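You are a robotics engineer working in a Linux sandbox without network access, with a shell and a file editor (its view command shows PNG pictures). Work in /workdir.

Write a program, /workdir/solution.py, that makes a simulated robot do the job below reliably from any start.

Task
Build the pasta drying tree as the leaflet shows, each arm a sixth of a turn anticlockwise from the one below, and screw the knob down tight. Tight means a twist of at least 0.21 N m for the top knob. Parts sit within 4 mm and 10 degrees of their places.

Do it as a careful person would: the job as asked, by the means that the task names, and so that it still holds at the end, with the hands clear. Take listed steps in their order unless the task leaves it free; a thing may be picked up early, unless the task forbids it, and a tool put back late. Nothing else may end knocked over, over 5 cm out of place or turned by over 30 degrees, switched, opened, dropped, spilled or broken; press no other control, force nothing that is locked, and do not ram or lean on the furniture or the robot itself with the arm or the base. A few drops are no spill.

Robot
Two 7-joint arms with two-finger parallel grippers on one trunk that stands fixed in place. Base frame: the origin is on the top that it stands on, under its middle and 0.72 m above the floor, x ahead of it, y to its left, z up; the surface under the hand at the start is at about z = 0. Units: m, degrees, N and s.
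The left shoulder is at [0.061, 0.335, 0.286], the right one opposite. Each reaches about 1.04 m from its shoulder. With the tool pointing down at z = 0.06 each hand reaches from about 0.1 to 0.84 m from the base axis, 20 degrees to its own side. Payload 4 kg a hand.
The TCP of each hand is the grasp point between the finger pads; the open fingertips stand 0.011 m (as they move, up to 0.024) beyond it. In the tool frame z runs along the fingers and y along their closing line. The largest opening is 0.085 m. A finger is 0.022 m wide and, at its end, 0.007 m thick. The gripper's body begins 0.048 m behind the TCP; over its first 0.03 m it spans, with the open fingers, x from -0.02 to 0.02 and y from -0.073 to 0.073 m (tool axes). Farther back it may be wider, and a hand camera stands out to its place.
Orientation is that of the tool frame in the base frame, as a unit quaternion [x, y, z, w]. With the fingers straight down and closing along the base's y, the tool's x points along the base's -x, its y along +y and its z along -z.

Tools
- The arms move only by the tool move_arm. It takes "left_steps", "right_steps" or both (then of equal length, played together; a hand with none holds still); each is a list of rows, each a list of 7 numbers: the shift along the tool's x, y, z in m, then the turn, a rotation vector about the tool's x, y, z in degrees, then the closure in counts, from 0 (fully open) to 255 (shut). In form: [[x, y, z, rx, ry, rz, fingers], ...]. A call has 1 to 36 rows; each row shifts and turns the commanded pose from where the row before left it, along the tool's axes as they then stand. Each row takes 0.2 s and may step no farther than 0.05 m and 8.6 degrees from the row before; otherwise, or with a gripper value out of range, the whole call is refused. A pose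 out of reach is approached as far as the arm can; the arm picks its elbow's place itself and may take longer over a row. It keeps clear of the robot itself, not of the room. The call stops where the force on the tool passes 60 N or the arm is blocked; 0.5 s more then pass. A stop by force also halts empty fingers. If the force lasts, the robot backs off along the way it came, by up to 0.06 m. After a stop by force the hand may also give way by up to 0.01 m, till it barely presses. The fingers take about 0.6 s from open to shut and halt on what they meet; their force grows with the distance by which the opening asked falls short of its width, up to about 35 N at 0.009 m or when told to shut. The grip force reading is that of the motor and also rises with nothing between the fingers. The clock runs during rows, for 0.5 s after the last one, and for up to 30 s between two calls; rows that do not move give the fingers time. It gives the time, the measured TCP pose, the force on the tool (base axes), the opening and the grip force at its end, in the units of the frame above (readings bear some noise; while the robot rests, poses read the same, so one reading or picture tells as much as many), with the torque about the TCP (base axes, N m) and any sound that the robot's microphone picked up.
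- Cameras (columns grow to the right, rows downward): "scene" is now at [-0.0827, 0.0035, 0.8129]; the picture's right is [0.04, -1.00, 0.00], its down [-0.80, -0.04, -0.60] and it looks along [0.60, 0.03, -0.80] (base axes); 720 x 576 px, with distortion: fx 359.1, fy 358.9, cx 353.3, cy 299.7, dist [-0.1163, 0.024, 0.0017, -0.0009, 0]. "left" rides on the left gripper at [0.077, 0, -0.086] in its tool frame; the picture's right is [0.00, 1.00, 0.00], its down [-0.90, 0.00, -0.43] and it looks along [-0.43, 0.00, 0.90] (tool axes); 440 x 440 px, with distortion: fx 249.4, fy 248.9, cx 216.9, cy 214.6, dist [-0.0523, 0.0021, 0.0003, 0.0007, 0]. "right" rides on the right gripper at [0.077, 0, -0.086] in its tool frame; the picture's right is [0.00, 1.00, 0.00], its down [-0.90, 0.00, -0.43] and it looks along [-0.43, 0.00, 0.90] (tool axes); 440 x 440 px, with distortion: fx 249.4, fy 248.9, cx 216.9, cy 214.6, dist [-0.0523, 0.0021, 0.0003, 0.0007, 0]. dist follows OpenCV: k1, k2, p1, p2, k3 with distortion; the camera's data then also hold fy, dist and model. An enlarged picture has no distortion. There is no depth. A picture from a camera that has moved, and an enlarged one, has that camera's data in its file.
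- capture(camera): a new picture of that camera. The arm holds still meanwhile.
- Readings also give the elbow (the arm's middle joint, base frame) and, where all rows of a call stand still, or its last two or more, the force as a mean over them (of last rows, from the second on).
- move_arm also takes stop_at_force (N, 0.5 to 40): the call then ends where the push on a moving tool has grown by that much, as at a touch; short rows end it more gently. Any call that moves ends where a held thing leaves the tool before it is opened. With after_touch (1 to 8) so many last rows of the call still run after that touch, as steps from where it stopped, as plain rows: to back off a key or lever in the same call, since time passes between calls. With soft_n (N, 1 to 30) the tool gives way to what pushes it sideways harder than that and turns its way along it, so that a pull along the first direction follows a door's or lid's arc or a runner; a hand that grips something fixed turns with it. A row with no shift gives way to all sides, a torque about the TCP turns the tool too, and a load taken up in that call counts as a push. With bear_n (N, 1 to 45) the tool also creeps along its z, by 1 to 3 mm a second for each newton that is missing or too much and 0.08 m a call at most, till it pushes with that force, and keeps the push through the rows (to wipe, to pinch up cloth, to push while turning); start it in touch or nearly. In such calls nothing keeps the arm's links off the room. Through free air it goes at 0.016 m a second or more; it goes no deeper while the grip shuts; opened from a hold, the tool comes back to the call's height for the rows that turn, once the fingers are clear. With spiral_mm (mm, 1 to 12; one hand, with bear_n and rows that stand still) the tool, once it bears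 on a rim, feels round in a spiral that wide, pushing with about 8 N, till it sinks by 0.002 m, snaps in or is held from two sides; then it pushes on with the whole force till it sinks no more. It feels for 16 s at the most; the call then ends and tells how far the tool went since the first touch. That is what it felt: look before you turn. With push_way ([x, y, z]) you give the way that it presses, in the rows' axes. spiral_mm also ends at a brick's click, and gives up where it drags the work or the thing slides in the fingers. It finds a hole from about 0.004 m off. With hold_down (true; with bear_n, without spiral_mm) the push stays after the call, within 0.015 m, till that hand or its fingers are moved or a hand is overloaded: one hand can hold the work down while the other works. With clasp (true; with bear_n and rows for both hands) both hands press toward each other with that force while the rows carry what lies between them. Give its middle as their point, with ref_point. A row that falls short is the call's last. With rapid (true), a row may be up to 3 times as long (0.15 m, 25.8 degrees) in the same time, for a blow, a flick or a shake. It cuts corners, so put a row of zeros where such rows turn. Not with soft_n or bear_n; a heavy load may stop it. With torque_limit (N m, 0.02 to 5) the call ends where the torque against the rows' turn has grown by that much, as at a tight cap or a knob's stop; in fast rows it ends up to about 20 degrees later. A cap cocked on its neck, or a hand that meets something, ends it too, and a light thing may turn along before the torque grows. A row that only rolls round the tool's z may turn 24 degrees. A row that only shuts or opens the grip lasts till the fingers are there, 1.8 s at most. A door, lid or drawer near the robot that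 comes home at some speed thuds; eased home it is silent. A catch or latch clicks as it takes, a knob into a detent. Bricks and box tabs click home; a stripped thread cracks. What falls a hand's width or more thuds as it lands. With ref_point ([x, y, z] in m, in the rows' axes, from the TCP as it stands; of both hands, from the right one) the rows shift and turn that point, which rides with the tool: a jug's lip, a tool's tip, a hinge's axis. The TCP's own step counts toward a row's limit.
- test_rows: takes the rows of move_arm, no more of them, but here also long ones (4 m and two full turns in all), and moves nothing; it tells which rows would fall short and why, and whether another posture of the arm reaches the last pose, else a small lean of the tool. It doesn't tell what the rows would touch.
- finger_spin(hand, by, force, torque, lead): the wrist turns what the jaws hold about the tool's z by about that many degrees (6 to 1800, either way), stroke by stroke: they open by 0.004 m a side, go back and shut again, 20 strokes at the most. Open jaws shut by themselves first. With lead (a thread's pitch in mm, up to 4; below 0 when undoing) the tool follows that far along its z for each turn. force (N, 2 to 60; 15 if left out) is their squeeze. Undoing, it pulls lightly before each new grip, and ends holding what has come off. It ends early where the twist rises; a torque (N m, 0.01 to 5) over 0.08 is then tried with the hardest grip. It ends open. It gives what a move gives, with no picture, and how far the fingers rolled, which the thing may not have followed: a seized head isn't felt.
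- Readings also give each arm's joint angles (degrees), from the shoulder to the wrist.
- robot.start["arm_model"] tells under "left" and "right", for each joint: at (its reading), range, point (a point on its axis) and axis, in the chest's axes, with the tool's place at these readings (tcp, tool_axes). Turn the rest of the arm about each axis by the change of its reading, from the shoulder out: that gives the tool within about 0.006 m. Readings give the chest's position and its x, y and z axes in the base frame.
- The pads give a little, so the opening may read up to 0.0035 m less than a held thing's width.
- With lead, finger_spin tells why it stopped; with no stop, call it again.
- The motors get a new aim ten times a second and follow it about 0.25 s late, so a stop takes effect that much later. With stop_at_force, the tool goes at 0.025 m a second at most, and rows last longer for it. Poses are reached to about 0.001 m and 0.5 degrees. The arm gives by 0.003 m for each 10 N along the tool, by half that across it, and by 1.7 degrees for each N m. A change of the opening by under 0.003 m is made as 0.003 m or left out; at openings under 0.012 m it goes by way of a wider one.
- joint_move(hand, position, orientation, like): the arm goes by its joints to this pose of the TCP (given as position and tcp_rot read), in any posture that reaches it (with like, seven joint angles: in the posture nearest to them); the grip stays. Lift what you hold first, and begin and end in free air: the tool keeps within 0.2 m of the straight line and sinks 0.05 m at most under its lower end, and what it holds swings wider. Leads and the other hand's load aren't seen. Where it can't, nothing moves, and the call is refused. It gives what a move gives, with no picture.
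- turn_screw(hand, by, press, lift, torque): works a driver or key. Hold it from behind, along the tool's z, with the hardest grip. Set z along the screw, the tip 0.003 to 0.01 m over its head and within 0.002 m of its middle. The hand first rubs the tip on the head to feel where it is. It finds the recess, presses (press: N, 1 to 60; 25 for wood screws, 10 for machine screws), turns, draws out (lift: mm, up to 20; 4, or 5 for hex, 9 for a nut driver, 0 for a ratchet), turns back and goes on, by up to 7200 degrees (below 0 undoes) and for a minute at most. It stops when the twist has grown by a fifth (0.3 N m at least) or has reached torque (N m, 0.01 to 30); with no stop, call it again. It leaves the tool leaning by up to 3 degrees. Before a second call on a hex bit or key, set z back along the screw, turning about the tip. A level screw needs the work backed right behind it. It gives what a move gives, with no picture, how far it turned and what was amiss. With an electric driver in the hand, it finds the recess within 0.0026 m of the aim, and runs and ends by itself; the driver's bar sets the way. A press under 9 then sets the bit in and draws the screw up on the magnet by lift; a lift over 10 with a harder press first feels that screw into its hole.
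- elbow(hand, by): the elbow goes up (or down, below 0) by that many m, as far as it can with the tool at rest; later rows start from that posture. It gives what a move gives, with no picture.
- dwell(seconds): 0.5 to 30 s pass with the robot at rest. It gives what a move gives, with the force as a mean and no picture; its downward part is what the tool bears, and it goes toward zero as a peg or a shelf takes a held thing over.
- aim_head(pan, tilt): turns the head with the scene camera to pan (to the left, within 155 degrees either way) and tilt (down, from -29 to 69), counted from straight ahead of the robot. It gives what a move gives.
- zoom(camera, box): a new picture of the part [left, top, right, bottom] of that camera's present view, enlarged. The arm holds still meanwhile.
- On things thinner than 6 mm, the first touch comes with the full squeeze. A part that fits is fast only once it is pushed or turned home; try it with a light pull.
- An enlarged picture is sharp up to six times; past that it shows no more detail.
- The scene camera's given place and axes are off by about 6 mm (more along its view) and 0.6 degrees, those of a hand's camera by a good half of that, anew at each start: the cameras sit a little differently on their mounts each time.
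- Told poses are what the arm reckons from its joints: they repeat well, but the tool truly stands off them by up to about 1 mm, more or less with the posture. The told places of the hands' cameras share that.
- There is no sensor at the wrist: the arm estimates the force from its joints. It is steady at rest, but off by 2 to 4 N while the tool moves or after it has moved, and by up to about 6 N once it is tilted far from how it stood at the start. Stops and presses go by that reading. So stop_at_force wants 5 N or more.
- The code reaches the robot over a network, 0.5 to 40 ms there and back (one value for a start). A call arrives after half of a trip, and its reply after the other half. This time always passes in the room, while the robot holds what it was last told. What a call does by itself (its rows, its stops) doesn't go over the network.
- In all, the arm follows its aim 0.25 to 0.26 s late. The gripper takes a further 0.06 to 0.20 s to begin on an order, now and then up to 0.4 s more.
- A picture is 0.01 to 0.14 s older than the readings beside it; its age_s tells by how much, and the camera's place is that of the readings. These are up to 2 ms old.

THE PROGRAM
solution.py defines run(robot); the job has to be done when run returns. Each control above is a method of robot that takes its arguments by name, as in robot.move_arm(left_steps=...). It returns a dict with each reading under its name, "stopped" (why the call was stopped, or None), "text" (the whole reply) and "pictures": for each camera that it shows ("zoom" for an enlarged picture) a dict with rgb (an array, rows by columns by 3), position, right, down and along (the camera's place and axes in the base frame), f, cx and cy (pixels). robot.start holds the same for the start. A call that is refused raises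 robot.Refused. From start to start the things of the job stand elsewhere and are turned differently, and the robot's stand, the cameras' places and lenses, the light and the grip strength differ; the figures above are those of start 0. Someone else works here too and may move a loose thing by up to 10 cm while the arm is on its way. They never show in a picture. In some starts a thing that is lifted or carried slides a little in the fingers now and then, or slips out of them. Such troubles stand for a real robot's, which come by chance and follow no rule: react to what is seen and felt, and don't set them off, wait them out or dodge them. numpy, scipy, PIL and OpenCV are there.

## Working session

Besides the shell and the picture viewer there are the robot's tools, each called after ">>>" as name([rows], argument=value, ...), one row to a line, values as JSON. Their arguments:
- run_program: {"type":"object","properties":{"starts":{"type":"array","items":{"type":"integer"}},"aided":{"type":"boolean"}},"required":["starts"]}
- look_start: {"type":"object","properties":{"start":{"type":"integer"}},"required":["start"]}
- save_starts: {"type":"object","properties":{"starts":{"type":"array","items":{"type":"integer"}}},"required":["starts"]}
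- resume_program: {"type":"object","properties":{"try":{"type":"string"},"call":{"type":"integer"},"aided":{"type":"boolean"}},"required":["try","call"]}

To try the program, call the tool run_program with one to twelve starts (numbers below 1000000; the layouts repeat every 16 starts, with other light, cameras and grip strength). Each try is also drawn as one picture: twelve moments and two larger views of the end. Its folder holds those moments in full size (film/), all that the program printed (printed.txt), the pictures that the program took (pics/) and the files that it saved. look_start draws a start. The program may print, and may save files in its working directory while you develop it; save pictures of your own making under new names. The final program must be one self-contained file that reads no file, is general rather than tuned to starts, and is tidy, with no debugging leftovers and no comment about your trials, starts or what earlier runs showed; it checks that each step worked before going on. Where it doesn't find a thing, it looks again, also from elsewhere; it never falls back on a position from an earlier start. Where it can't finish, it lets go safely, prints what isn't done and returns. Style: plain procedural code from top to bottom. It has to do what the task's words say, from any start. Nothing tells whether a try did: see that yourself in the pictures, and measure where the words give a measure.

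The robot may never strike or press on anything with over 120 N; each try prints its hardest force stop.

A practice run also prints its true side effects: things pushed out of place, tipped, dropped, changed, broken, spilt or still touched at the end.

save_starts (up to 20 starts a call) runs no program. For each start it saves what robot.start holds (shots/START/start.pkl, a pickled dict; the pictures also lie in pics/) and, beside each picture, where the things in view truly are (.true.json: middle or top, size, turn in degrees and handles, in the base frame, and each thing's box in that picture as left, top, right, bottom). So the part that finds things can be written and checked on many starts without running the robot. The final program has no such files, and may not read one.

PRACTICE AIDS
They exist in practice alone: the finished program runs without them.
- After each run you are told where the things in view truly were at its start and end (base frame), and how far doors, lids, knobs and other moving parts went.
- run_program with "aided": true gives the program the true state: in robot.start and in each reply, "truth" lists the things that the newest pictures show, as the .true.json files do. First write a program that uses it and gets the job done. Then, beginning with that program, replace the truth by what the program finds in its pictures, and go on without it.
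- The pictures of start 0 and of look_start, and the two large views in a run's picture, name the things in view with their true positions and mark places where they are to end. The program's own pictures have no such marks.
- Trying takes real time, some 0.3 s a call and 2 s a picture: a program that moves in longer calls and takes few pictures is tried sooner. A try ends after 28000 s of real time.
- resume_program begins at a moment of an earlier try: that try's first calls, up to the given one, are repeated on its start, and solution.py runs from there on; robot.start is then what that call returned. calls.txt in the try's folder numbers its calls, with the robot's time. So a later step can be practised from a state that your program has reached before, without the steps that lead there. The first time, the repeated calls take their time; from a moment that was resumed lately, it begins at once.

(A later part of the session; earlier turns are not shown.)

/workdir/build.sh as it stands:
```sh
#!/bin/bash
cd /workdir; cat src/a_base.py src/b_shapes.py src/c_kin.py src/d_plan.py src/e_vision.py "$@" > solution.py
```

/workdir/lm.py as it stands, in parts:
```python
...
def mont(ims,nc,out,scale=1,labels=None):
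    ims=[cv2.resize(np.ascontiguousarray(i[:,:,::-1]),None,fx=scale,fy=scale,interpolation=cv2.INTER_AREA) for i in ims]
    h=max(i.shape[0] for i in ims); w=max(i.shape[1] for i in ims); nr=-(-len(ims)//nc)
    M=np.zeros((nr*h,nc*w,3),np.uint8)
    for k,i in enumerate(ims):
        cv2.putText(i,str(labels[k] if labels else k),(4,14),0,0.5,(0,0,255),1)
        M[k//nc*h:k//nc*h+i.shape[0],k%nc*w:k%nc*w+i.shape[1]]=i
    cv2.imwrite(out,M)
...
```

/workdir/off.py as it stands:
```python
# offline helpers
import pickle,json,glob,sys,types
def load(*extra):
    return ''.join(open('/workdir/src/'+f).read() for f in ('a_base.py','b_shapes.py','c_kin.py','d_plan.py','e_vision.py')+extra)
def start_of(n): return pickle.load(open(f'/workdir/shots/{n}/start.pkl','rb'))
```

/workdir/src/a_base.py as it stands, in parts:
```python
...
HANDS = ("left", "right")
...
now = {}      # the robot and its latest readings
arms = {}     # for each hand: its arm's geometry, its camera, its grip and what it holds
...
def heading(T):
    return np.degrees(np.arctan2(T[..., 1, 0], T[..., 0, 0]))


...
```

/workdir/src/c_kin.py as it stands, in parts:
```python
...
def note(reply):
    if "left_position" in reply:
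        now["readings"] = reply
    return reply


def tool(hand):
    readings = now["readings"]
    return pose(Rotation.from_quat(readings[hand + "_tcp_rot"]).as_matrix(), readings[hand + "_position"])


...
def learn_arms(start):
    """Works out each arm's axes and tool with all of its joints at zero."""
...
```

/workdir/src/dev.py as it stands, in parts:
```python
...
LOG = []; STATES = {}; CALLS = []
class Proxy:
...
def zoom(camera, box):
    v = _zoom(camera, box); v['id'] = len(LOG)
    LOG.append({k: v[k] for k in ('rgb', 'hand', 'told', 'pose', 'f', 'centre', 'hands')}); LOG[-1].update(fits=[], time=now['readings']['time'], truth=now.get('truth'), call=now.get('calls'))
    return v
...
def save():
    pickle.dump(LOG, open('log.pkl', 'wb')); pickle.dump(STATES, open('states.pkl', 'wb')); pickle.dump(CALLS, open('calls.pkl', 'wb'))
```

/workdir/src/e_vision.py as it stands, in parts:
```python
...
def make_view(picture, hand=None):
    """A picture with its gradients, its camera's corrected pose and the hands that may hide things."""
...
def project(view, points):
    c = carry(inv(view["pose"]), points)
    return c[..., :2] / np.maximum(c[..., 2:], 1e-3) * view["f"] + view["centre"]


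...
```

View /workdir/tmp/a.png

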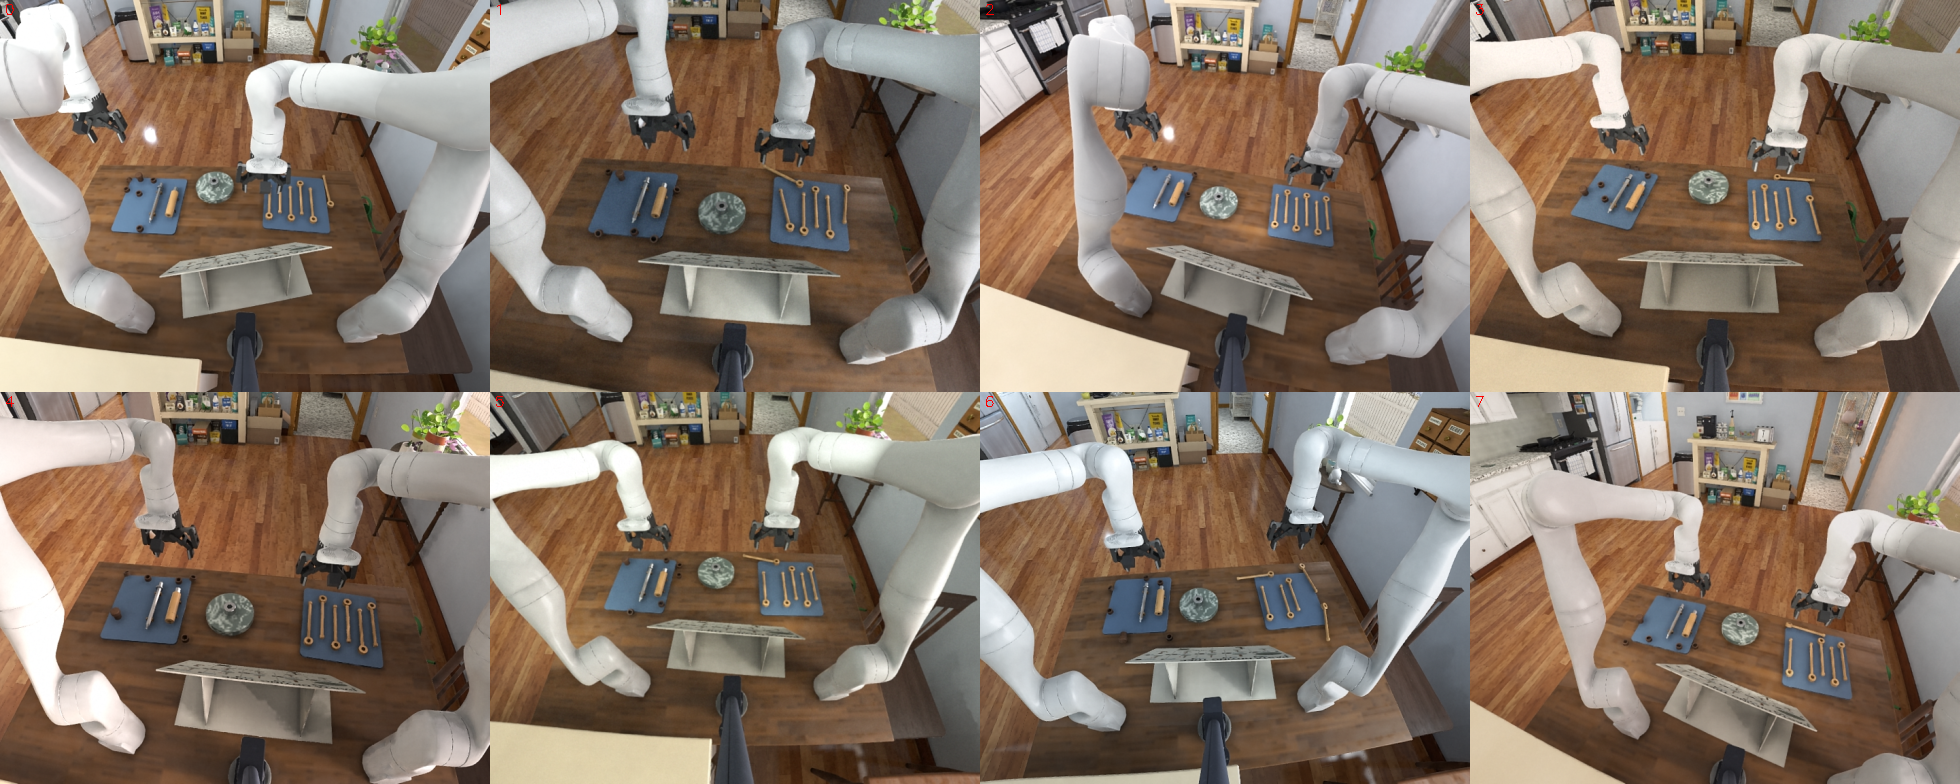

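View /workdir/tmp/b.png

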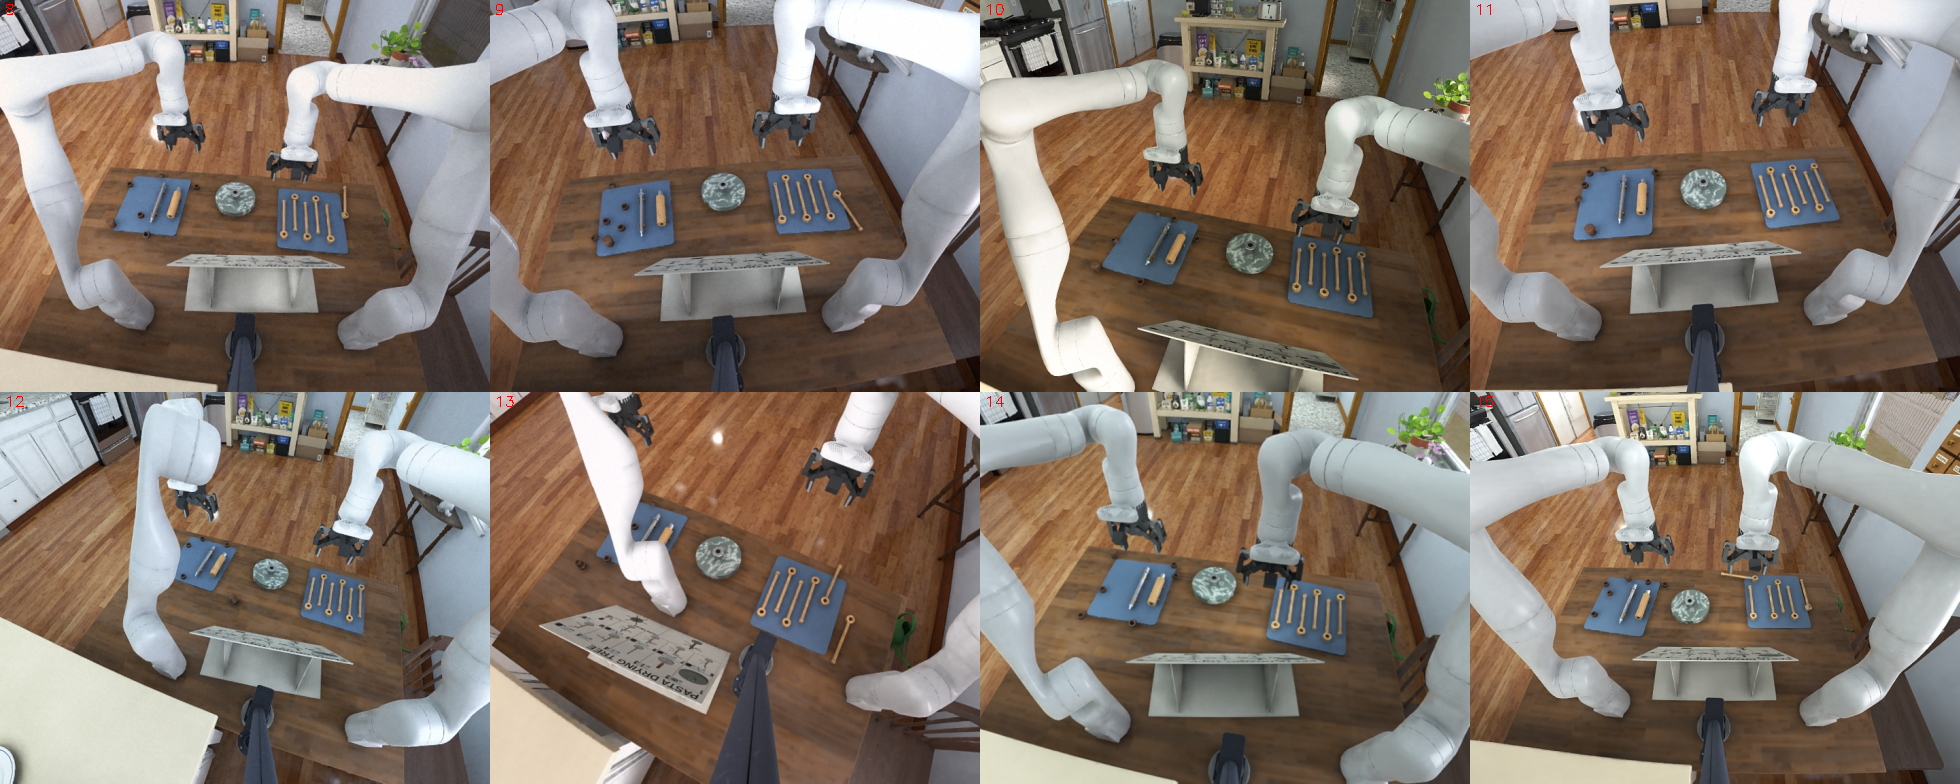

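```bash
cd /workdir && cat > tmp/c1.py <<'E'
import sys; sys.path.insert(0,'/workdir')
from off import *; from lm import mont
exec(load()); np.set_printoptions(precision=4,suppress=True,linewidth=200)
ims=[]
for n in range(16):
    s=start_of(n); note(s); learn_arms(s)
    for h in HANDS:
        p=s['pictures'][h]; v=make_view(p,h); M=inv(tool(h))@v['told']
        print(n,h,(M[:3,3]*1000).round(1),M[:3,2],p['f'],p['cx'],p['cy'],p['dist'][:2],p['rgb'].shape, tool(h)[:3,3], heading(tool(h)).round())
    p=s['pictures']['scene']; print('   ',p['position'],p['f'],p['dist'][:2],p['rgb'].shape,s['head pan, tilt'], arms['left']['points'][1], arms['right']['points'][1])
    if n in (0,3,6,14): ims+=[s['pictures'][h]['rgb'].copy() for h in HANDS]
mont(ims,4,'tmp/a.png',1.1)
E
python3 tmp/c1.py
```

```text
0 left [ 77.4  -0.5 -85.2] [-0.431  -0.0012  0.9023] 249.4 216.9 214.6 [-0.0523  0.0021] (440, 440, 3) [0.4867 0.4339 0.3566] 180.0
0 right [ 78.2   0.6 -86.5] [-0.4303 -0.0002  0.9027] 249.4 216.9 214.6 [-0.0523  0.0021] (440, 440, 3) [ 0.3747 -0.0341  0.2727] 180.0
    [-0.0827  0.0035  0.8129] 359.1 [-0.1163  0.024 ] (576, 720, 3) [2.5, 53.3] [0.06   0.3355 0.2857] [ 0.0598 -0.3353  0.2857]
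1 left [ 77.3  -0.5 -85.4] [-0.4306  0.0014  0.9025] 249.4 216.9 214.6 [-0.0523  0.0021] (440, 440, 3) [0.4144 0.1989 0.3438] -180.0
1 right [ 78.1   0.9 -86.6] [-0.4311  0.0005  0.9023] 249.4 216.9 214.6 [-0.0523  0.0021] (440, 440, 3) [ 0.4515 -0.0877  0.2777] 180.0
    [-0.0838  0.0066  0.8119] 412.7 [-0.1163  0.024 ] (576, 720, 3) [5.0, 54.0] [0.0599 0.3355 0.286 ] [ 0.0598 -0.3352  0.286 ]
2 left [ 77.2  -0.1 -85.3] [-0.4298  0.0008  0.9029] 249.4 216.9 214.6 [-0.0523  0.0021] (440, 440, 3) [0.4898 0.4118 0.3368] 180.0
2 right [ 78.2   0.3 -86.6] [-0.431   0.0019  0.9023] 249.4 216.9 214.6 [-0.0523  0.0021] (440, 440, 3) [ 0.4411 -0.1302  0.2899] 180.0
    [-0.0836  0.0167  0.8139] 347.3 [-0.1163  0.024 ] (576, 720, 3) [12.3, 52.6] [0.0601 0.3353 0.2858] [ 0.0599 -0.3355  0.2858]
3 left [ 77.1  -0.  -85.3] [-0.4287 -0.0011  0.9035] 249.4 216.9 214.6 [-0.0523  0.0021] (440, 440, 3) [0.5115 0.3197 0.2609] -180.0
3 right [ 78.2   1.1 -86.5] [-0.43    0.0002  0.9028] 249.4 216.9 214.6 [-0.0523  0.0021] (440, 440, 3) [ 0.4443 -0.1197  0.2904] 180.0
    [-0.0836  0.0074  0.8122] 382.0 [-0.1163  0.024 ] (576, 720, 3) [5.5, 53.8] [0.0599 0.3352 0.2858] [ 0.0599 -0.3356  0.2858]
4 left [ 77.1  -0.5 -85.1] [-0.4301 -0.      0.9028] 249.4 216.9 214.6 [-0.0523  0.0021] (440, 440, 3) [0.4753 0.2618 0.2703] 180.0
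4 right [ 78.    0.5 -86.7] [-0.4296  0.0002  0.903 ] 249.4 216.9 214.6 [-0.0523  0.0021] (440, 440, 3) [ 0.4379 -0.1399  0.2475] 180.0
    [-0.0814  0.0095  0.8153] 427.5 [-0.1163  0.024 ] (576, 720, 3) [6.9, 51.5] [0.06   0.3355 0.2859] [ 0.06   -0.3353  0.2859]
5 left [ 77.3  -0.5 -85.2] [-0.4305  0.0002  0.9026] 249.4 216.9 214.6 [-0.0523  0.0021] (440, 440, 3) [0.4636 0.2828 0.2504] 180.0
5 right [ 78.1   0.9 -86.4] [-0.4313 -0.0006  0.9022] 249.4 216.9 214.6 [-0.0523  0.0021] (440, 440, 3) [ 0.4441 -0.1196  0.2835] 180.0
    [-0.088   0.0014  0.8067] 337.5 [-0.1163  0.024 ] (576, 720, 3) [1.1, 58.0] [0.0599 0.3353 0.2859] [ 0.0599 -0.3354  0.2859]
6 left [ 77.5  -0.3 -85.4] [-0.4313 -0.002   0.9022] 249.4 216.9 214.6 [-0.0523  0.0021] (440, 440, 3) [0.4232 0.1804 0.304 ] 180.0
6 right [ 78.    0.6 -86.6] [-0.4306 -0.0021  0.9025] 249.4 216.9 214.6 [-0.0523  0.0021] (440, 440, 3) [ 0.4663 -0.2797  0.3105] 180.0
    [-0.0835 -0.0073  0.8123] 339.4 [-0.1163  0.024 ] (576, 720, 3) [-5.4, 53.8] [0.0602 0.3355 0.2857] [ 0.06   -0.3352  0.2857]
7 left [ 77.1  -0.4 -85.6] [-0.4293  0.0014  0.9032] 249.4 216.9 214.6 [-0.0523  0.0021] (440, 440, 3) [0.467  0.2788 0.2515] 180.0
7 right [ 78.2   0.9 -86.5] [-0.4301  0.0016  0.9028] 249.4 216.9 214.6 [-0.0523  0.0021] (440, 440, 3) [ 0.4397 -0.133   0.2842] -180.0
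    [-0.0781  0.0273  0.8261] 339.2 [-0.1163  0.024 ] (576, 720, 3) [18.4, 44.0] [0.0603 0.3353 0.2859] [ 0.0602 -0.3355  0.2859]
8 left [ 77.1  -0.6 -85.7] [-0.429   0.0019  0.9033] 249.4 216.9 214.6 [-0.0523  0.0021] (440, 440, 3) [0.527  0.2418 0.2744] 180.0
8 right [ 77.8   0.8 -86.6] [-0.4297  0.0011  0.903 ] 249.4 216.9 214.6 [-0.0523  0.0021] (440, 440, 3) [ 0.4482 -0.1021  0.249 ] 180.0
    [-0.083   0.0069  0.8128] 369.8 [-0.1163  0.024 ] (576, 720, 3) [5.1, 53.3] [0.0599 0.3355 0.2859] [ 0.0597 -0.3353  0.2859]
9 left [ 77.   -0.5 -85.4] [-0.4305  0.0005  0.9026] 249.4 216.9 214.6 [-0.0523  0.0021] (440, 440, 3) [0.4231 0.1821 0.3485] 180.0
9 right [ 78.    0.8 -86.5] [-0.4306  0.0003  0.9025] 249.4 216.9 214.6 [-0.0523  0.0021] (440, 440, 3) [ 0.4202 -0.1856  0.3444] 180.0
    [-0.0852 -0.0079  0.8104] 404.4 [-0.1163  0.024 ] (576, 720, 3) [-6.0, 55.2] [0.06   0.3354 0.2859] [ 0.06   -0.3353  0.2859]
10 left [ 77.2  -0.2 -85.6] [-0.4287  0.0002  0.9035] 249.4 216.9 214.6 [-0.0523  0.0021] (440, 440, 3) [0.5146 0.3094 0.2985] 180.0
10 right [ 78.2   0.8 -86.2] [-0.4295  0.0002  0.9031] 249.4 216.9 214.6 [-0.0523  0.0021] (440, 440, 3) [ 0.4526 -0.0822  0.2905] 180.0
    [-0.0753  0.023   0.8288] 442.3 [-0.1163  0.024 ] (576, 720, 3) [15.2, 42.3] [0.06   0.3353 0.2857] [ 0.06   -0.3355  0.2857]
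11 left [ 77.2  -0.1 -85.4] [-0.4291  0.0012  0.9033] 249.4 216.9 214.6 [-0.0523  0.0021] (440, 440, 3) [0.4255 0.1748 0.3338] 180.0
11 right [ 78.    0.6 -86.3] [-0.4289  0.0014  0.9034] 249.4 216.9 214.6 [-0.0523  0.0021] (440, 440, 3) [ 0.4933 -0.2282  0.3047] 180.0
    [-0.0863 -0.004   0.8088] 406.4 [-0.1163  0.024 ] (576, 720, 3) [-3.1, 56.4] [0.0601 0.3353 0.2858] [ 0.0599 -0.3354  0.2858]
12 left [ 77.   -0.4 -85.1] [-0.429   0.0015  0.9033] 249.4 216.9 214.6 [-0.0523  0.0021] (440, 440, 3) [0.4954 0.3843 0.3142] 180.0
12 right [ 78.1   1.  -86.4] [-0.4284  0.      0.9036] 249.4 216.9 214.6 [-0.0523  0.0021] (440, 440, 3) [ 0.4521 -0.0855  0.3182] 180.0
    [-0.0902  0.0245  0.8089] 328.7 [-0.1163  0.024 ] (576, 720, 3) [19.3, 56.3] [0.06   0.3353 0.2858] [ 0.0599 -0.3355  0.2858]
13 left [ 77.1  -0.3 -85.6] [-0.4291  0.0021  0.9033] 249.4 216.9 214.6 [-0.0523  0.0021] (440, 440, 3) [0.4181 0.6256 0.2745] 180.0
13 right [ 78.2   0.6 -86.2] [-0.4303  0.0018  0.9027] 249.4 216.9 214.6 [-0.0523  0.0021] (440, 440, 3) [0.3761 0.0118 0.3549] 180.0
    [-0.1078  0.0254  0.7945] 375.9 [-0.1163  0.024 ] (576, 720, 3) [25.9, 68.8] [0.0601 0.3354 0.2859] [ 0.0601 -0.3354  0.2859]
14 left [ 77.2  -0.1 -85.6] [-0.4307 -0.0013  0.9025] 249.4 216.9 214.6 [-0.0523  0.0021] (440, 440, 3) [0.4439 0.3143 0.3038] -180.0
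14 right [ 78.1   0.8 -86.3] [-0.4311 -0.0004  0.9023] 249.4 216.9 214.6 [-0.0523  0.0021] (440, 440, 3) [ 0.3751 -0.0236  0.3035] 180.0
    [-0.0822  0.0135  0.8149] 415.6 [-0.1163  0.024 ] (576, 720, 3) [9.9, 51.8] [0.06   0.3355 0.286 ] [ 0.0599 -0.3352  0.286 ]
15 left [ 77.1  -0.3 -85.3] [-0.4305  0.0009  0.9026] 249.4 216.9 214.6 [-0.0523  0.0021] (440, 440, 3) [0.4101 0.2074 0.3213] 180.0
15 right [ 77.9   0.7 -86.5] [-0.4313  0.0001  0.9022] 249.4 216.9 214.6 [-0.0523  0.0021] (440, 440, 3) [ 0.3669 -0.0785  0.3425] -180.0
    [-0.0829  0.0029  0.8127] 340.2 [-0.1163  0.024 ] (576, 720, 3) [2.1, 53.5] [0.0599 0.3353 0.2858] [ 0.0598 -0.3354  0.2858]
```

View /workdir/tmp/a.png

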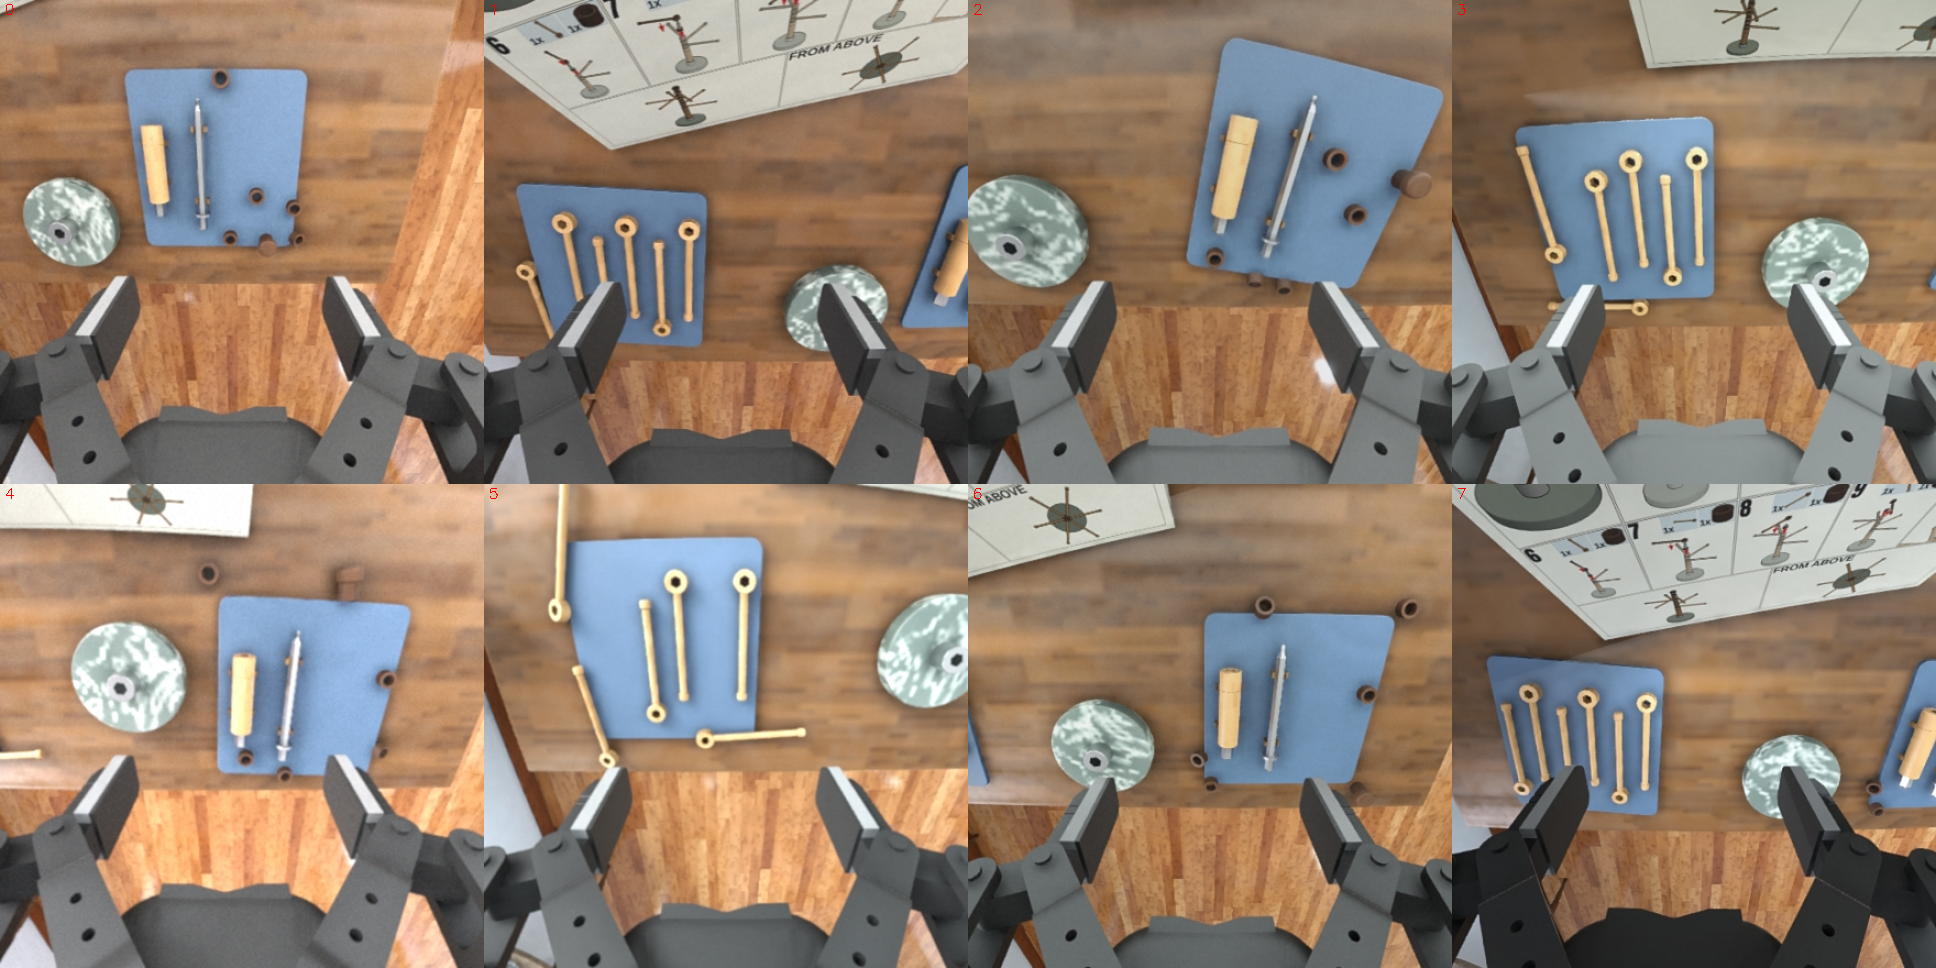

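```bash
cd /workdir && cat > src/e7.py <<'E'
def run(robot):
  try:
    now['robot']=Proxy(robot); note(robot.start); learn_arms(robot.start)
    now['truth']=robot.start['truth']
    for h in HANDS:
        zoom(h,[15,235,155,375]); LOG[-1]['tag']='pad'
        zoom(h,[275,235,415,375]); LOG[-1]['tag']='pad'
        zoom(h,[15,20,415,420]); LOG[-1]['tag']='both'
        for b in ([20,60,240,280],[200,60,420,280]):
            zoom(h,b); LOG[-1]['tag']='hand'
    p=robot.start['pictures']['scene']; v=make_view(p)
    T=robot.start['truth']; T=T['things'] if isinstance(T,dict) else T
    c=np.array([t['centre'] for t in T if 'leaflet' not in t['name']]); px=project(v,c)
    mid=(px.min(0)+px.max(0))/2; print(px.min(0),px.max(0))
    for w,xs in ((200,(-130,0,130)),(130,(-130,130))):
        for dx in xs:
            m=np.clip(mid+[dx*p['f']/380,0],[w/2,w*.4],[720-w/2,576-w*.4]); zoom('scene',[m[0]-w/2,m[1]-w*.4,m[0]+w/2,m[1]+w*.4]); LOG[-1]['tag']='scene%d'%w
    print(now['readings']['time'],[l['rgb'].shape for l in LOG[-6:]])
  finally: save()
E
./build.sh src/dev.py src/e7.py
```

```text
(no output)
```

>>> run_program(starts=[0,1,2,3,4,5,6,7], aided=true)

```text
start 0: the program ran to its end; ended at 0 s after 15 calls; force stops 0; side effects: none; picture: runs/015_start0/film.png
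truly, at the start (base frame, m): pasta tree foot middle [0.594, 0.147, 0.027], turned 100.0 degrees; wooden column middle [0.504, 0.311, 0.023], turned 90.0 degrees; hex spindle middle [0.5, 0.38, 0.022], turned 90.0 degrees; drying arm middle [0.599, -0.334, 0.007], turned 1.0 degrees; spacer ring middle [0.623, 0.541, 0.012], turned -74.0 degrees; drying arm middle [0.515, -0.255, 0.015], turned -3.0 degrees; spacer ring middle [0.564, 0.53, 0.015], turned 104.0 degrees; drying arm middle [0.551, -0.214, 0.015], turned 177.0 degrees; spacer ring middle [0.621, 0.424, 0.015], turned 35.0 degrees; drying arm middle [0.52, -0.169, 0.015], turned -3.0 degrees; spacer ring middle [0.374, 0.413, 0.015], turned 180.0 degrees; drying arm middle [0.556, -0.128, 0.015], turned 177.0 degrees; spacer ring middle [0.544, 0.467, 0.015], turned -136.0 degrees; drying arm middle [0.525, -0.083, 0.015], turned -3.0 degrees; top knob middle [0.627, 0.487, 0.027], turned 71.0 degrees; pasta tree leaflet middle [0.207, 0.01, 0.133], turned 103.0 degrees
truly, at the end (base frame, m): pasta tree foot middle [0.594, 0.147, 0.027], turned 100.0 degrees; wooden column middle [0.504, 0.311, 0.023], turned 90.0 degrees; hex spindle middle [0.5, 0.38, 0.022], turned 90.0 degrees; drying arm middle [0.599, -0.334, 0.007], turned 1.0 degrees; spacer ring middle [0.623, 0.541, 0.012], turned -74.0 degrees; drying arm middle [0.515, -0.255, 0.015], turned -3.0 degrees; spacer ring middle [0.564, 0.53, 0.015], turned 104.0 degrees; drying arm middle [0.551, -0.214, 0.015], turned 177.0 degrees; spacer ring middle [0.621, 0.424, 0.015], turned 35.0 degrees; drying arm middle [0.52, -0.169, 0.015], turned -3.0 degrees; spacer ring middle [0.374, 0.413, 0.015], turned 180.0 degrees; drying arm middle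 [0.556, -0.128, 0.015], turned 177.0 degrees; spacer ring middle [0.544, 0.467, 0.015], turned -136.0 degrees; drying arm middle [0.525, -0.083, 0.015], turned -3.0 degrees; top knob middle [0.627, 0.487, 0.027], turned 71.0 degrees; pasta tree leaflet middle [0.207, 0.01, 0.133], turned 103.0 degrees
[181.4713 260.6729] [479.5736 337.2474]
0.0 [(440, 440, 3), (579, 720, 3), (579, 720, 3), (579, 720, 3), (579, 720, 3), (579, 720, 3)]

start 1: the program ran to its end; ended at 1 s after 15 calls; force stops 0; side effects: none; picture: runs/015_start1/film.png
truly, at the start (base frame, m): pasta tree foot middle [0.45, 0.075, 0.027], turned 90.0 degrees; wooden column middle [0.48, 0.296, 0.023], turned 90.0 degrees; hex spindle middle [0.475, 0.365, 0.022], turned 90.0 degrees; drying arm middle [0.528, -0.358, 0.013], turned 169.0 degrees; spacer ring middle [0.329, 0.281, 0.012], turned -24.0 degrees; drying arm middle [0.468, -0.29, 0.015], turned -3.0 degrees; spacer ring middle [0.532, 0.249, 0.011], turned 13.0 degrees; drying arm middle [0.504, -0.249, 0.015], turned 177.0 degrees; spacer ring middle [0.345, 0.352, 0.015], turned -19.0 degrees; drying arm middle [0.473, -0.204, 0.015], turned -3.0 degrees; spacer ring middle [0.601, 0.536, 0.007], turned -172.0 degrees; drying arm middle [0.639, -0.135, 0.013], turned 58.0 degrees; spacer ring middle [0.33, 0.472, 0.013], turned 48.0 degrees; drying arm middle [0.482, -0.141, 0.015], turned 10.0 degrees; top knob middle [0.572, 0.471, 0.027], turned -90.0 degrees; arm board middle [0.488, -0.226, 0.004], turned 87.0 degrees
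truly, at the end (base frame, m): pasta tree foot middle [0.45, 0.075, 0.027], turned 90.0 degrees; wooden column middle [0.48, 0.296, 0.023], turned 90.0 degrees; hex spindle middle [0.475, 0.365, 0.022], turned 90.0 degrees; drying arm middle [0.528, -0.358, 0.013], turned 169.0 degrees; spacer ring middle [0.329, 0.281, 0.012], turned -24.0 degrees; drying arm middle [0.468, -0.29, 0.015], turned -3.0 degrees; spacer ring middle [0.532, 0.249, 0.011], turned 13.0 degrees; drying arm middle [0.504, -0.249, 0.015], turned 177.0 degrees; spacer ring middle [0.345, 0.352, 0.015], turned -19.0 degrees; drying arm middle [0.473, -0.204, 0.015], turned -3.0 degrees; spacer ring middle [0.601, 0.536, 0.007], turned -172.0 degrees; drying arm middle [0.639, -0.135, 0.013], turned 58.0 degrees; spacer ring middle [0.33, 0.472, 0.013], turned 48.0 degrees; drying arm middle [0.482, -0.141, 0.015], turned 10.0 degrees; top knob middle [0.572, 0.471, 0.027], turned -90.0 degrees; arm board middle [0.488, -0.226, 0.004], turned 87.0 degrees
[159.7291 255.3453] [527.4538 353.7158]
0.0 [(440, 440, 3), (579, 720, 3), (579, 720, 3), (579, 720, 3), (579, 720, 3), (579, 720, 3)]

start 2: the program ran to its end; ended at 0 s after 15 calls; force stops 0; side effects: none; picture: runs/015_start2/film.png
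truly, at the start (base frame, m): pasta tree foot middle [0.52, 0.158, 0.027], turned 89.0 degrees; wooden column middle [0.53, 0.346, 0.023], turned 90.0 degrees; hex spindle middle [0.525, 0.415, 0.022], turned 90.0 degrees; drying arm middle [0.564, -0.3, 0.015], turned -180.0 degrees; spacer ring middle [0.656, 0.507, 0.015], turned -152.0 degrees; drying arm middle [0.53, -0.257, 0.015], turned 0.0 degrees; spacer ring middle [0.666, 0.566, 0.012], turned 141.0 degrees; drying arm middle [0.564, -0.214, 0.015], turned -180.0 degrees; spacer ring middle [0.369, 0.579, 0.007], turned 55.0 degrees; drying arm middle [0.53, -0.171, 0.015], turned 0.0 degrees; spacer ring middle [0.658, 0.305, 0.012], turned -93.0 degrees; drying arm middle [0.564, -0.128, 0.015], turned -180.0 degrees; spacer ring middle [0.534, 0.301, 0.011], turned 23.0 degrees; drying arm middle [0.53, -0.085, 0.015], turned 0.0 degrees; top knob middle [0.563, 0.587, 0.019], turned -112.0 degrees; arm board middle [0.547, -0.192, 0.004], turned 90.0 degrees
truly, at the end (base frame, m): pasta tree foot middle [0.52, 0.158, 0.027], turned 89.0 degrees; wooden column middle [0.53, 0.346, 0.023], turned 90.0 degrees; hex spindle middle [0.525, 0.415, 0.022], turned 90.0 degrees; drying arm middle [0.564, -0.3, 0.015], turned -180.0 degrees; spacer ring middle [0.656, 0.507, 0.015], turned -152.0 degrees; drying arm middle [0.53, -0.257, 0.015], turned 0.0 degrees; spacer ring middle [0.666, 0.566, 0.012], turned 141.0 degrees; drying arm middle [0.564, -0.214, 0.015], turned -180.0 degrees; spacer ring middle [0.369, 0.579, 0.007], turned 55.0 degrees; drying arm middle [0.53, -0.171, 0.015], turned 0.0 degrees; spacer ring middle [0.658, 0.305, 0.012], turned -93.0 degrees; drying arm middle [0.564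, -0.128, 0.015], turned -180.0 degrees; spacer ring middle [0.534, 0.301, 0.011], turned 23.0 degrees; drying arm middle [0.53, -0.085, 0.015], turned 0.0 degrees; top knob middle [0.563, 0.587, 0.019], turned -112.0 degrees; arm board middle [0.547, -0.192, 0.004], turned 90.0 degrees
[193.1005 243.4108] [512.1282 319.8443]
0.0 [(440, 440, 3), (579, 720, 3), (579, 720, 3), (579, 720, 3), (579, 720, 3), (579, 720, 3)]

start 3: the program ran to its end; ended at 0 s after 15 calls; force stops 0; side effects: none; picture: runs/015_start3/film.png
truly, at the start (base frame, m): pasta tree foot middle [0.594, 0.073, 0.027], turned 3.0 degrees; wooden column middle [0.516, 0.346, 0.023], turned 80.0 degrees; hex spindle middle [0.524, 0.415, 0.022], turned 80.0 degrees; drying arm middle [0.493, -0.335, 0.015], turned -175.0 degrees; spacer ring middle [0.492, 0.47, 0.015], turned -51.0 degrees; drying arm middle [0.528, -0.247, 0.015], turned 1.0 degrees; spacer ring middle [0.667, 0.388, 0.013], turned 28.0 degrees; drying arm middle [0.675, -0.282, 0.007], turned -90.0 degrees; spacer ring middle [0.563, 0.511, 0.015], turned 10.0 degrees; drying arm middle [0.502, -0.197, 0.015], turned 2.0 degrees; spacer ring middle [0.628, 0.329, 0.015], turned -118.0 degrees; drying arm middle [0.534, -0.153, 0.015], turned -178.0 degrees; spacer ring middle [0.68, 0.432, 0.011], turned 62.0 degrees; drying arm middle [0.499, -0.111, 0.015], turned 2.0 degrees; top knob middle [0.516, 0.563, 0.027], turned -138.0 degrees; spindle board middle [0.528, 0.439, 0.012], turned 80.0 degrees
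truly, at the end (base frame, m): pasta tree foot middle [0.594, 0.073, 0.027], turned 3.0 degrees; wooden column middle [0.516, 0.346, 0.023], turned 80.0 degrees; hex spindle middle [0.524, 0.415, 0.022], turned 80.0 degrees; drying arm middle [0.493, -0.335, 0.015], turned -175.0 degrees; spacer ring middle [0.492, 0.47, 0.015], turned -51.0 degrees; drying arm middle [0.528, -0.247, 0.015], turned 1.0 degrees; spacer ring middle [0.667, 0.388, 0.013], turned 28.0 degrees; drying arm middle [0.675, -0.282, 0.007], turned -90.0 degrees; spacer ring middle [0.563, 0.511, 0.015], turned 10.0 degrees; drying arm middle [0.502, -0.197, 0.015], turned 2.0 degrees; spacer ring middle [0.628, 0.329, 0.015], turned -118.0 degrees; drying arm middle [0.534, -0.153, 0.015], turned -178.0 degrees; spacer ring middle [0.68, 0.432, 0.011], turned 62.0 degrees; drying arm middle [0.499, -0.111, 0.015], turned 2.0 degrees; top knob middle [0.516, 0.563, 0.027], turned -138.0 degrees; spindle board middle [0.528, 0.439, 0.012], turned 80.0 degrees
[167.2706 240.4793] [510.4458 313.0803]
0.0 [(440, 440, 3), (579, 720, 3), (579, 720, 3), (579, 720, 3), (579, 720, 3), (579, 720, 3)]

start 4: the program ran to its end; ended at 1 s after 15 calls; force stops 0; side effects: none; picture: runs/015_start4/film.png
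truly, at the start (base frame, m): pasta tree foot middle [0.475, 0.113, 0.027], turned 103.0 degrees; wooden column middle [0.484, 0.308, 0.023], turned 92.0 degrees; hex spindle middle [0.477, 0.376, 0.022], turned 92.0 degrees; drying arm middle [0.487, -0.369, 0.015], turned 176.0 degrees; spacer ring middle [0.366, 0.243, 0.007], turned 109.0 degrees; drying arm middle [0.456, -0.323, 0.015], turned -4.0 degrees; spacer ring middle [0.598, 0.44, 0.015], turned 35.0 degrees; drying arm middle [0.493, -0.283, 0.015], turned 176.0 degrees; spacer ring middle [0.614, 0.531, 0.012], turned 32.0 degrees; drying arm middle [0.462, -0.237, 0.015], turned -4.0 degrees; spacer ring middle [0.62, 0.273, 0.011], turned 60.0 degrees; drying arm middle [0.499, -0.197, 0.015], turned 176.0 degrees; spacer ring middle [0.597, 0.321, 0.015], turned 118.0 degrees; drying arm middle [0.468, -0.152, 0.015], turned -4.0 degrees; top knob middle [0.418, 0.491, 0.027], turned -64.0 degrees; arm board middle [0.478, -0.26, 0.004], turned 86.0 degrees
truly, at the end (base frame, m): pasta tree foot middle [0.475, 0.113, 0.027], turned 103.0 degrees; wooden column middle [0.484, 0.308, 0.023], turned 92.0 degrees; hex spindle middle [0.477, 0.376, 0.022], turned 92.0 degrees; drying arm middle [0.487, -0.369, 0.015], turned 176.0 degrees; spacer ring middle [0.366, 0.243, 0.007], turned 109.0 degrees; drying arm middle [0.456, -0.323, 0.015], turned -4.0 degrees; spacer ring middle [0.598, 0.44, 0.015], turned 35.0 degrees; drying arm middle [0.493, -0.283, 0.015], turned 176.0 degrees; spacer ring middle [0.614, 0.531, 0.012], turned 32.0 degrees; drying arm middle [0.462, -0.237, 0.015], turned -4.0 degrees; spacer ring middle [0.62, 0.273, 0.011], turned 60.0 degrees; drying arm middle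 [0.499, -0.197, 0.015], turned 176.0 degrees; spacer ring middle [0.597, 0.321, 0.015], turned 118.0 degrees; drying arm middle [0.468, -0.152, 0.015], turned -4.0 degrees; top knob middle [0.418, 0.491, 0.027], turned -64.0 degrees; arm board middle [0.478, -0.26, 0.004], turned 86.0 degrees
[167.2644 264.7909] [553.0648 361.1714]
0.0 [(440, 440, 3), (579, 720, 3), (579, 720, 3), (579, 720, 3), (579, 720, 3), (579, 720, 3)]

start 5: the program ran to its end; ended at 1 s after 15 calls; force stops 0; side effects: none; picture: runs/015_start5/film.png
truly, at the start (base frame, m): pasta tree foot middle [0.541, 0.078, 0.027], turned 165.0 degrees; wooden column middle [0.479, 0.311, 0.023], turned 87.0 degrees; hex spindle middle [0.478, 0.38, 0.022], turned 87.0 degrees; drying arm middle [0.492, -0.348, 0.015], turned -180.0 degrees; spacer ring middle [0.605, 0.313, 0.015], turned 170.0 degrees; drying arm middle [0.458, -0.304, 0.015], turned 0.0 degrees; spacer ring middle [0.334, 0.416, 0.012], turned 61.0 degrees; drying arm middle [0.492, -0.262, 0.015], turned -180.0 degrees; spacer ring middle [0.524, 0.243, 0.007], turned 6.0 degrees; drying arm middle [0.458, -0.218, 0.015], turned 0.0 degrees; spacer ring middle [0.372, 0.294, 0.015], turned -12.0 degrees; drying arm middle [0.625, -0.126, 0.012], turned 74.0 degrees; spacer ring middle [0.581, 0.248, 0.007], turned 73.0 degrees; drying arm middle [0.458, -0.132, 0.015], turned 0.0 degrees; top knob middle [0.591, 0.501, 0.027], turned -57.0 degrees; spindle board middle [0.48, 0.405, 0.012], turned 87.0 degrees
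truly, at the end (base frame, m): pasta tree foot middle [0.541, 0.078, 0.027], turned 165.0 degrees; wooden column middle [0.479, 0.311, 0.023], turned 87.0 degrees; hex spindle middle [0.478, 0.38, 0.022], turned 87.0 degrees; drying arm middle [0.492, -0.348, 0.015], turned -180.0 degrees; spacer ring middle [0.605, 0.313, 0.015], turned 170.0 degrees; drying arm middle [0.458, -0.304, 0.015], turned 0.0 degrees; spacer ring middle [0.334, 0.416, 0.012], turned 61.0 degrees; drying arm middle [0.492, -0.262, 0.015], turned -180.0 degrees; spacer ring middle [0.524, 0.243, 0.007], turned 6.0 degrees; drying arm middle [0.458, -0.218, 0.015], turned 0.0 degrees; spacer ring middle [0.372, 0.294, 0.015], turned -12.0 degrees; drying arm middle [0.625, -0.126, 0.012], turned 74.0 degrees; spacer ring middle [0.581, 0.248, 0.007], turned 73.0 degrees; drying arm middle [0.458, -0.132, 0.015], turned 0.0 degrees; top knob middle [0.591, 0.501, 0.027], turned -57.0 degrees; spindle board middle [0.48, 0.405, 0.012], turned 87.0 degrees
[193.2295 241.2982] [478.0262 320.7747]
0.0 [(440, 440, 3), (579, 720, 3), (579, 720, 3), (579, 720, 3), (579, 720, 3), (579, 720, 3)]

start 6: the program ran to its end; ended at 1 s after 15 calls; force stops 0; side effects: none; picture: runs/015_start6/film.png
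truly, at the start (base frame, m): pasta tree foot middle [0.465, 0.028, 0.027], turned 80.0 degrees; wooden column middle [0.499, 0.19, 0.023], turned 88.0 degrees; hex spindle middle [0.497, 0.259, 0.022], turned 88.0 degrees; drying arm middle [0.57, -0.48, 0.014], turned -174.0 degrees; spacer ring middle [0.328, 0.147, 0.007], turned 95.0 degrees; drying arm middle [0.336, -0.48, 0.013], turned 165.0 degrees; spacer ring middle [0.632, 0.263, 0.015], turned -130.0 degrees; drying arm middle [0.483, -0.381, 0.015], turned -180.0 degrees; spacer ring middle [0.464, 0.399, 0.015], turned -110.0 degrees; drying arm middle [0.449, -0.338, 0.015], turned 0.0 degrees; spacer ring middle [0.589, 0.42, 0.011], turned 148.0 degrees; drying arm middle [0.598, -0.235, 0.013], turned 93.0 degrees; spacer ring middle [0.598, 0.196, 0.015], turned 5.0 degrees; drying arm middle [0.449, -0.252, 0.015], turned 0.0 degrees; top knob middle [0.338, 0.324, 0.015], turned 88.0 degrees; arm board middle [0.466, -0.359, 0.004], turned 90.0 degrees
truly, at the end (base frame, m): pasta tree foot middle [0.465, 0.028, 0.027], turned 80.0 degrees; wooden column middle [0.499, 0.19, 0.023], turned 88.0 degrees; hex spindle middle [0.497, 0.259, 0.022], turned 88.0 degrees; drying arm middle [0.57, -0.48, 0.014], turned -174.0 degrees; spacer ring middle [0.328, 0.147, 0.007], turned 95.0 degrees; drying arm middle [0.336, -0.48, 0.013], turned 165.0 degrees; spacer ring middle [0.632, 0.263, 0.015], turned -130.0 degrees; drying arm middle [0.483, -0.381, 0.015], turned -180.0 degrees; spacer ring middle [0.464, 0.399, 0.015], turned -110.0 degrees; drying arm middle [0.449, -0.338, 0.015], turned 0.0 degrees; spacer ring middle [0.589, 0.42, 0.011], turned 148.0 degrees; drying arm middle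 [0.598, -0.235, 0.013], turned 93.0 degrees; spacer ring middle [0.598, 0.196, 0.015], turned 5.0 degrees; drying arm middle [0.449, -0.252, 0.015], turned 0.0 degrees; top knob middle [0.338, 0.324, 0.015], turned 88.0 degrees; arm board middle [0.466, -0.359, 0.004], turned 90.0 degrees
[189.0082 270.1601] [512.6138 361.1999]
0.0 [(440, 440, 3), (579, 720, 3), (579, 720, 3), (579, 720, 3), (579, 720, 3), (579, 720, 3)]

start 7: the program ran to its end; ended at 1 s after 15 calls; force stops 0; side effects: none; picture: runs/015_start7/film.png
truly, at the start (base frame, m): pasta tree foot middle [0.544, 0.091, 0.027], turned 173.0 degrees; wooden column middle [0.499, 0.305, 0.023], turned 93.0 degrees; hex spindle middle [0.49, 0.374, 0.022], turned 93.0 degrees; drying arm middle [0.51, -0.345, 0.015], turned -177.0 degrees; spacer ring middle [0.402, 0.247, 0.007], turned 35.0 degrees; drying arm middle [0.474, -0.304, 0.015], turned 3.0 degrees; spacer ring middle [0.635, 0.479, 0.011], turned -18.0 degrees; drying arm middle [0.506, -0.259, 0.015], turned -177.0 degrees; spacer ring middle [0.375, 0.306, 0.015], turned -125.0 degrees; drying arm middle [0.47, -0.218, 0.015], turned 3.0 degrees; spacer ring middle [0.324, 0.531, 0.007], turned 177.0 degrees; drying arm middle [0.622, -0.187, 0.014], turned -95.0 degrees; spacer ring middle [0.368, 0.441, 0.015], turned -14.0 degrees; drying arm middle [0.466, -0.132, 0.015], turned 3.0 degrees; top knob middle [0.444, 0.525, 0.027], turned -2.0 degrees; spindle board middle [0.49, 0.399, 0.012], turned 93.0 degrees
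truly, at the end (base frame, m): pasta tree foot middle [0.544, 0.091, 0.027], turned 173.0 degrees; wooden column middle [0.499, 0.305, 0.023], turned 93.0 degrees; hex spindle middle [0.49, 0.374, 0.022], turned 93.0 degrees; drying arm middle [0.51, -0.345, 0.015], turned -177.0 degrees; spacer ring middle [0.402, 0.247, 0.007], turned 35.0 degrees; drying arm middle [0.474, -0.304, 0.015], turned 3.0 degrees; spacer ring middle [0.635, 0.479, 0.011], turned -18.0 degrees; drying arm middle [0.506, -0.259, 0.015], turned -177.0 degrees; spacer ring middle [0.375, 0.306, 0.015], turned -125.0 degrees; drying arm middle [0.47, -0.218, 0.015], turned 3.0 degrees; spacer ring middle [0.324, 0.531, 0.007], turned 177.0 degrees; drying arm middle [0.622, -0.187, 0.014], turned -95.0 degrees; spacer ring middle [0.368, 0.441, 0.015], turned -14.0 degrees; drying arm middle [0.466, -0.132, 0.015], turned 3.0 degrees; top knob middle [0.444, 0.525, 0.027], turned -2.0 degrees; spindle board middle [0.49, 0.399, 0.012], turned 93.0 degrees
[228.8404 304.6808] [560.7404 414.0223]
0.0 [(440, 440, 3), (579, 720, 3), (579, 720, 3), (579, 720, 3), (579, 720, 3), (579, 720, 3)]
```

```bash
cd /workdir; ls runs; ls -la --time-style=full-iso runs/*_start[1-7]/log.pkl
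```

```text
002_start0
003_start0
004_start0
005_start0
006_start0
007_start0
008_start0
009_start0
010_start0
011_start0
012_start0
013_start0
014_start0
015_start0
015_start1
015_start2
015_start3
015_start4
015_start5
015_start6
015_start7
-rw-r--r-- 1 agent agent 12106977 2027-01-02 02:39:30.246508990 +0000 runs/015_start1/log.pkl
-rw-r--r-- 1 agent agent 12106977 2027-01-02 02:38:59.095034804 +0000 runs/015_start2/log.pkl
-rw-r--r-- 1 agent agent 12107037 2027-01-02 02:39:30.114508985 +0000 runs/015_start3/log.pkl
-rw-r--r-- 1 agent agent 12106977 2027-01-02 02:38:59.578507697 +0000 runs/015_start4/log.pkl
-rw-r--r-- 1 agent agent 12107037 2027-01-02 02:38:59.750507704 +0000 runs/015_start5/log.pkl
-rw-r--r-- 1 agent agent 12106977 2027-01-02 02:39:29.710508968 +0000 runs/015_start6/log.pkl
-rw-r--r-- 1 agent agent 12107037 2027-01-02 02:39:29.322508951 +0000 runs/015_start7/log.pkl
```

```bash
cd /workdir && python3 lv.py runs/015_start6 4 0.68 0 1 3 4 10 11 12 13
```

```text
(no output)
```

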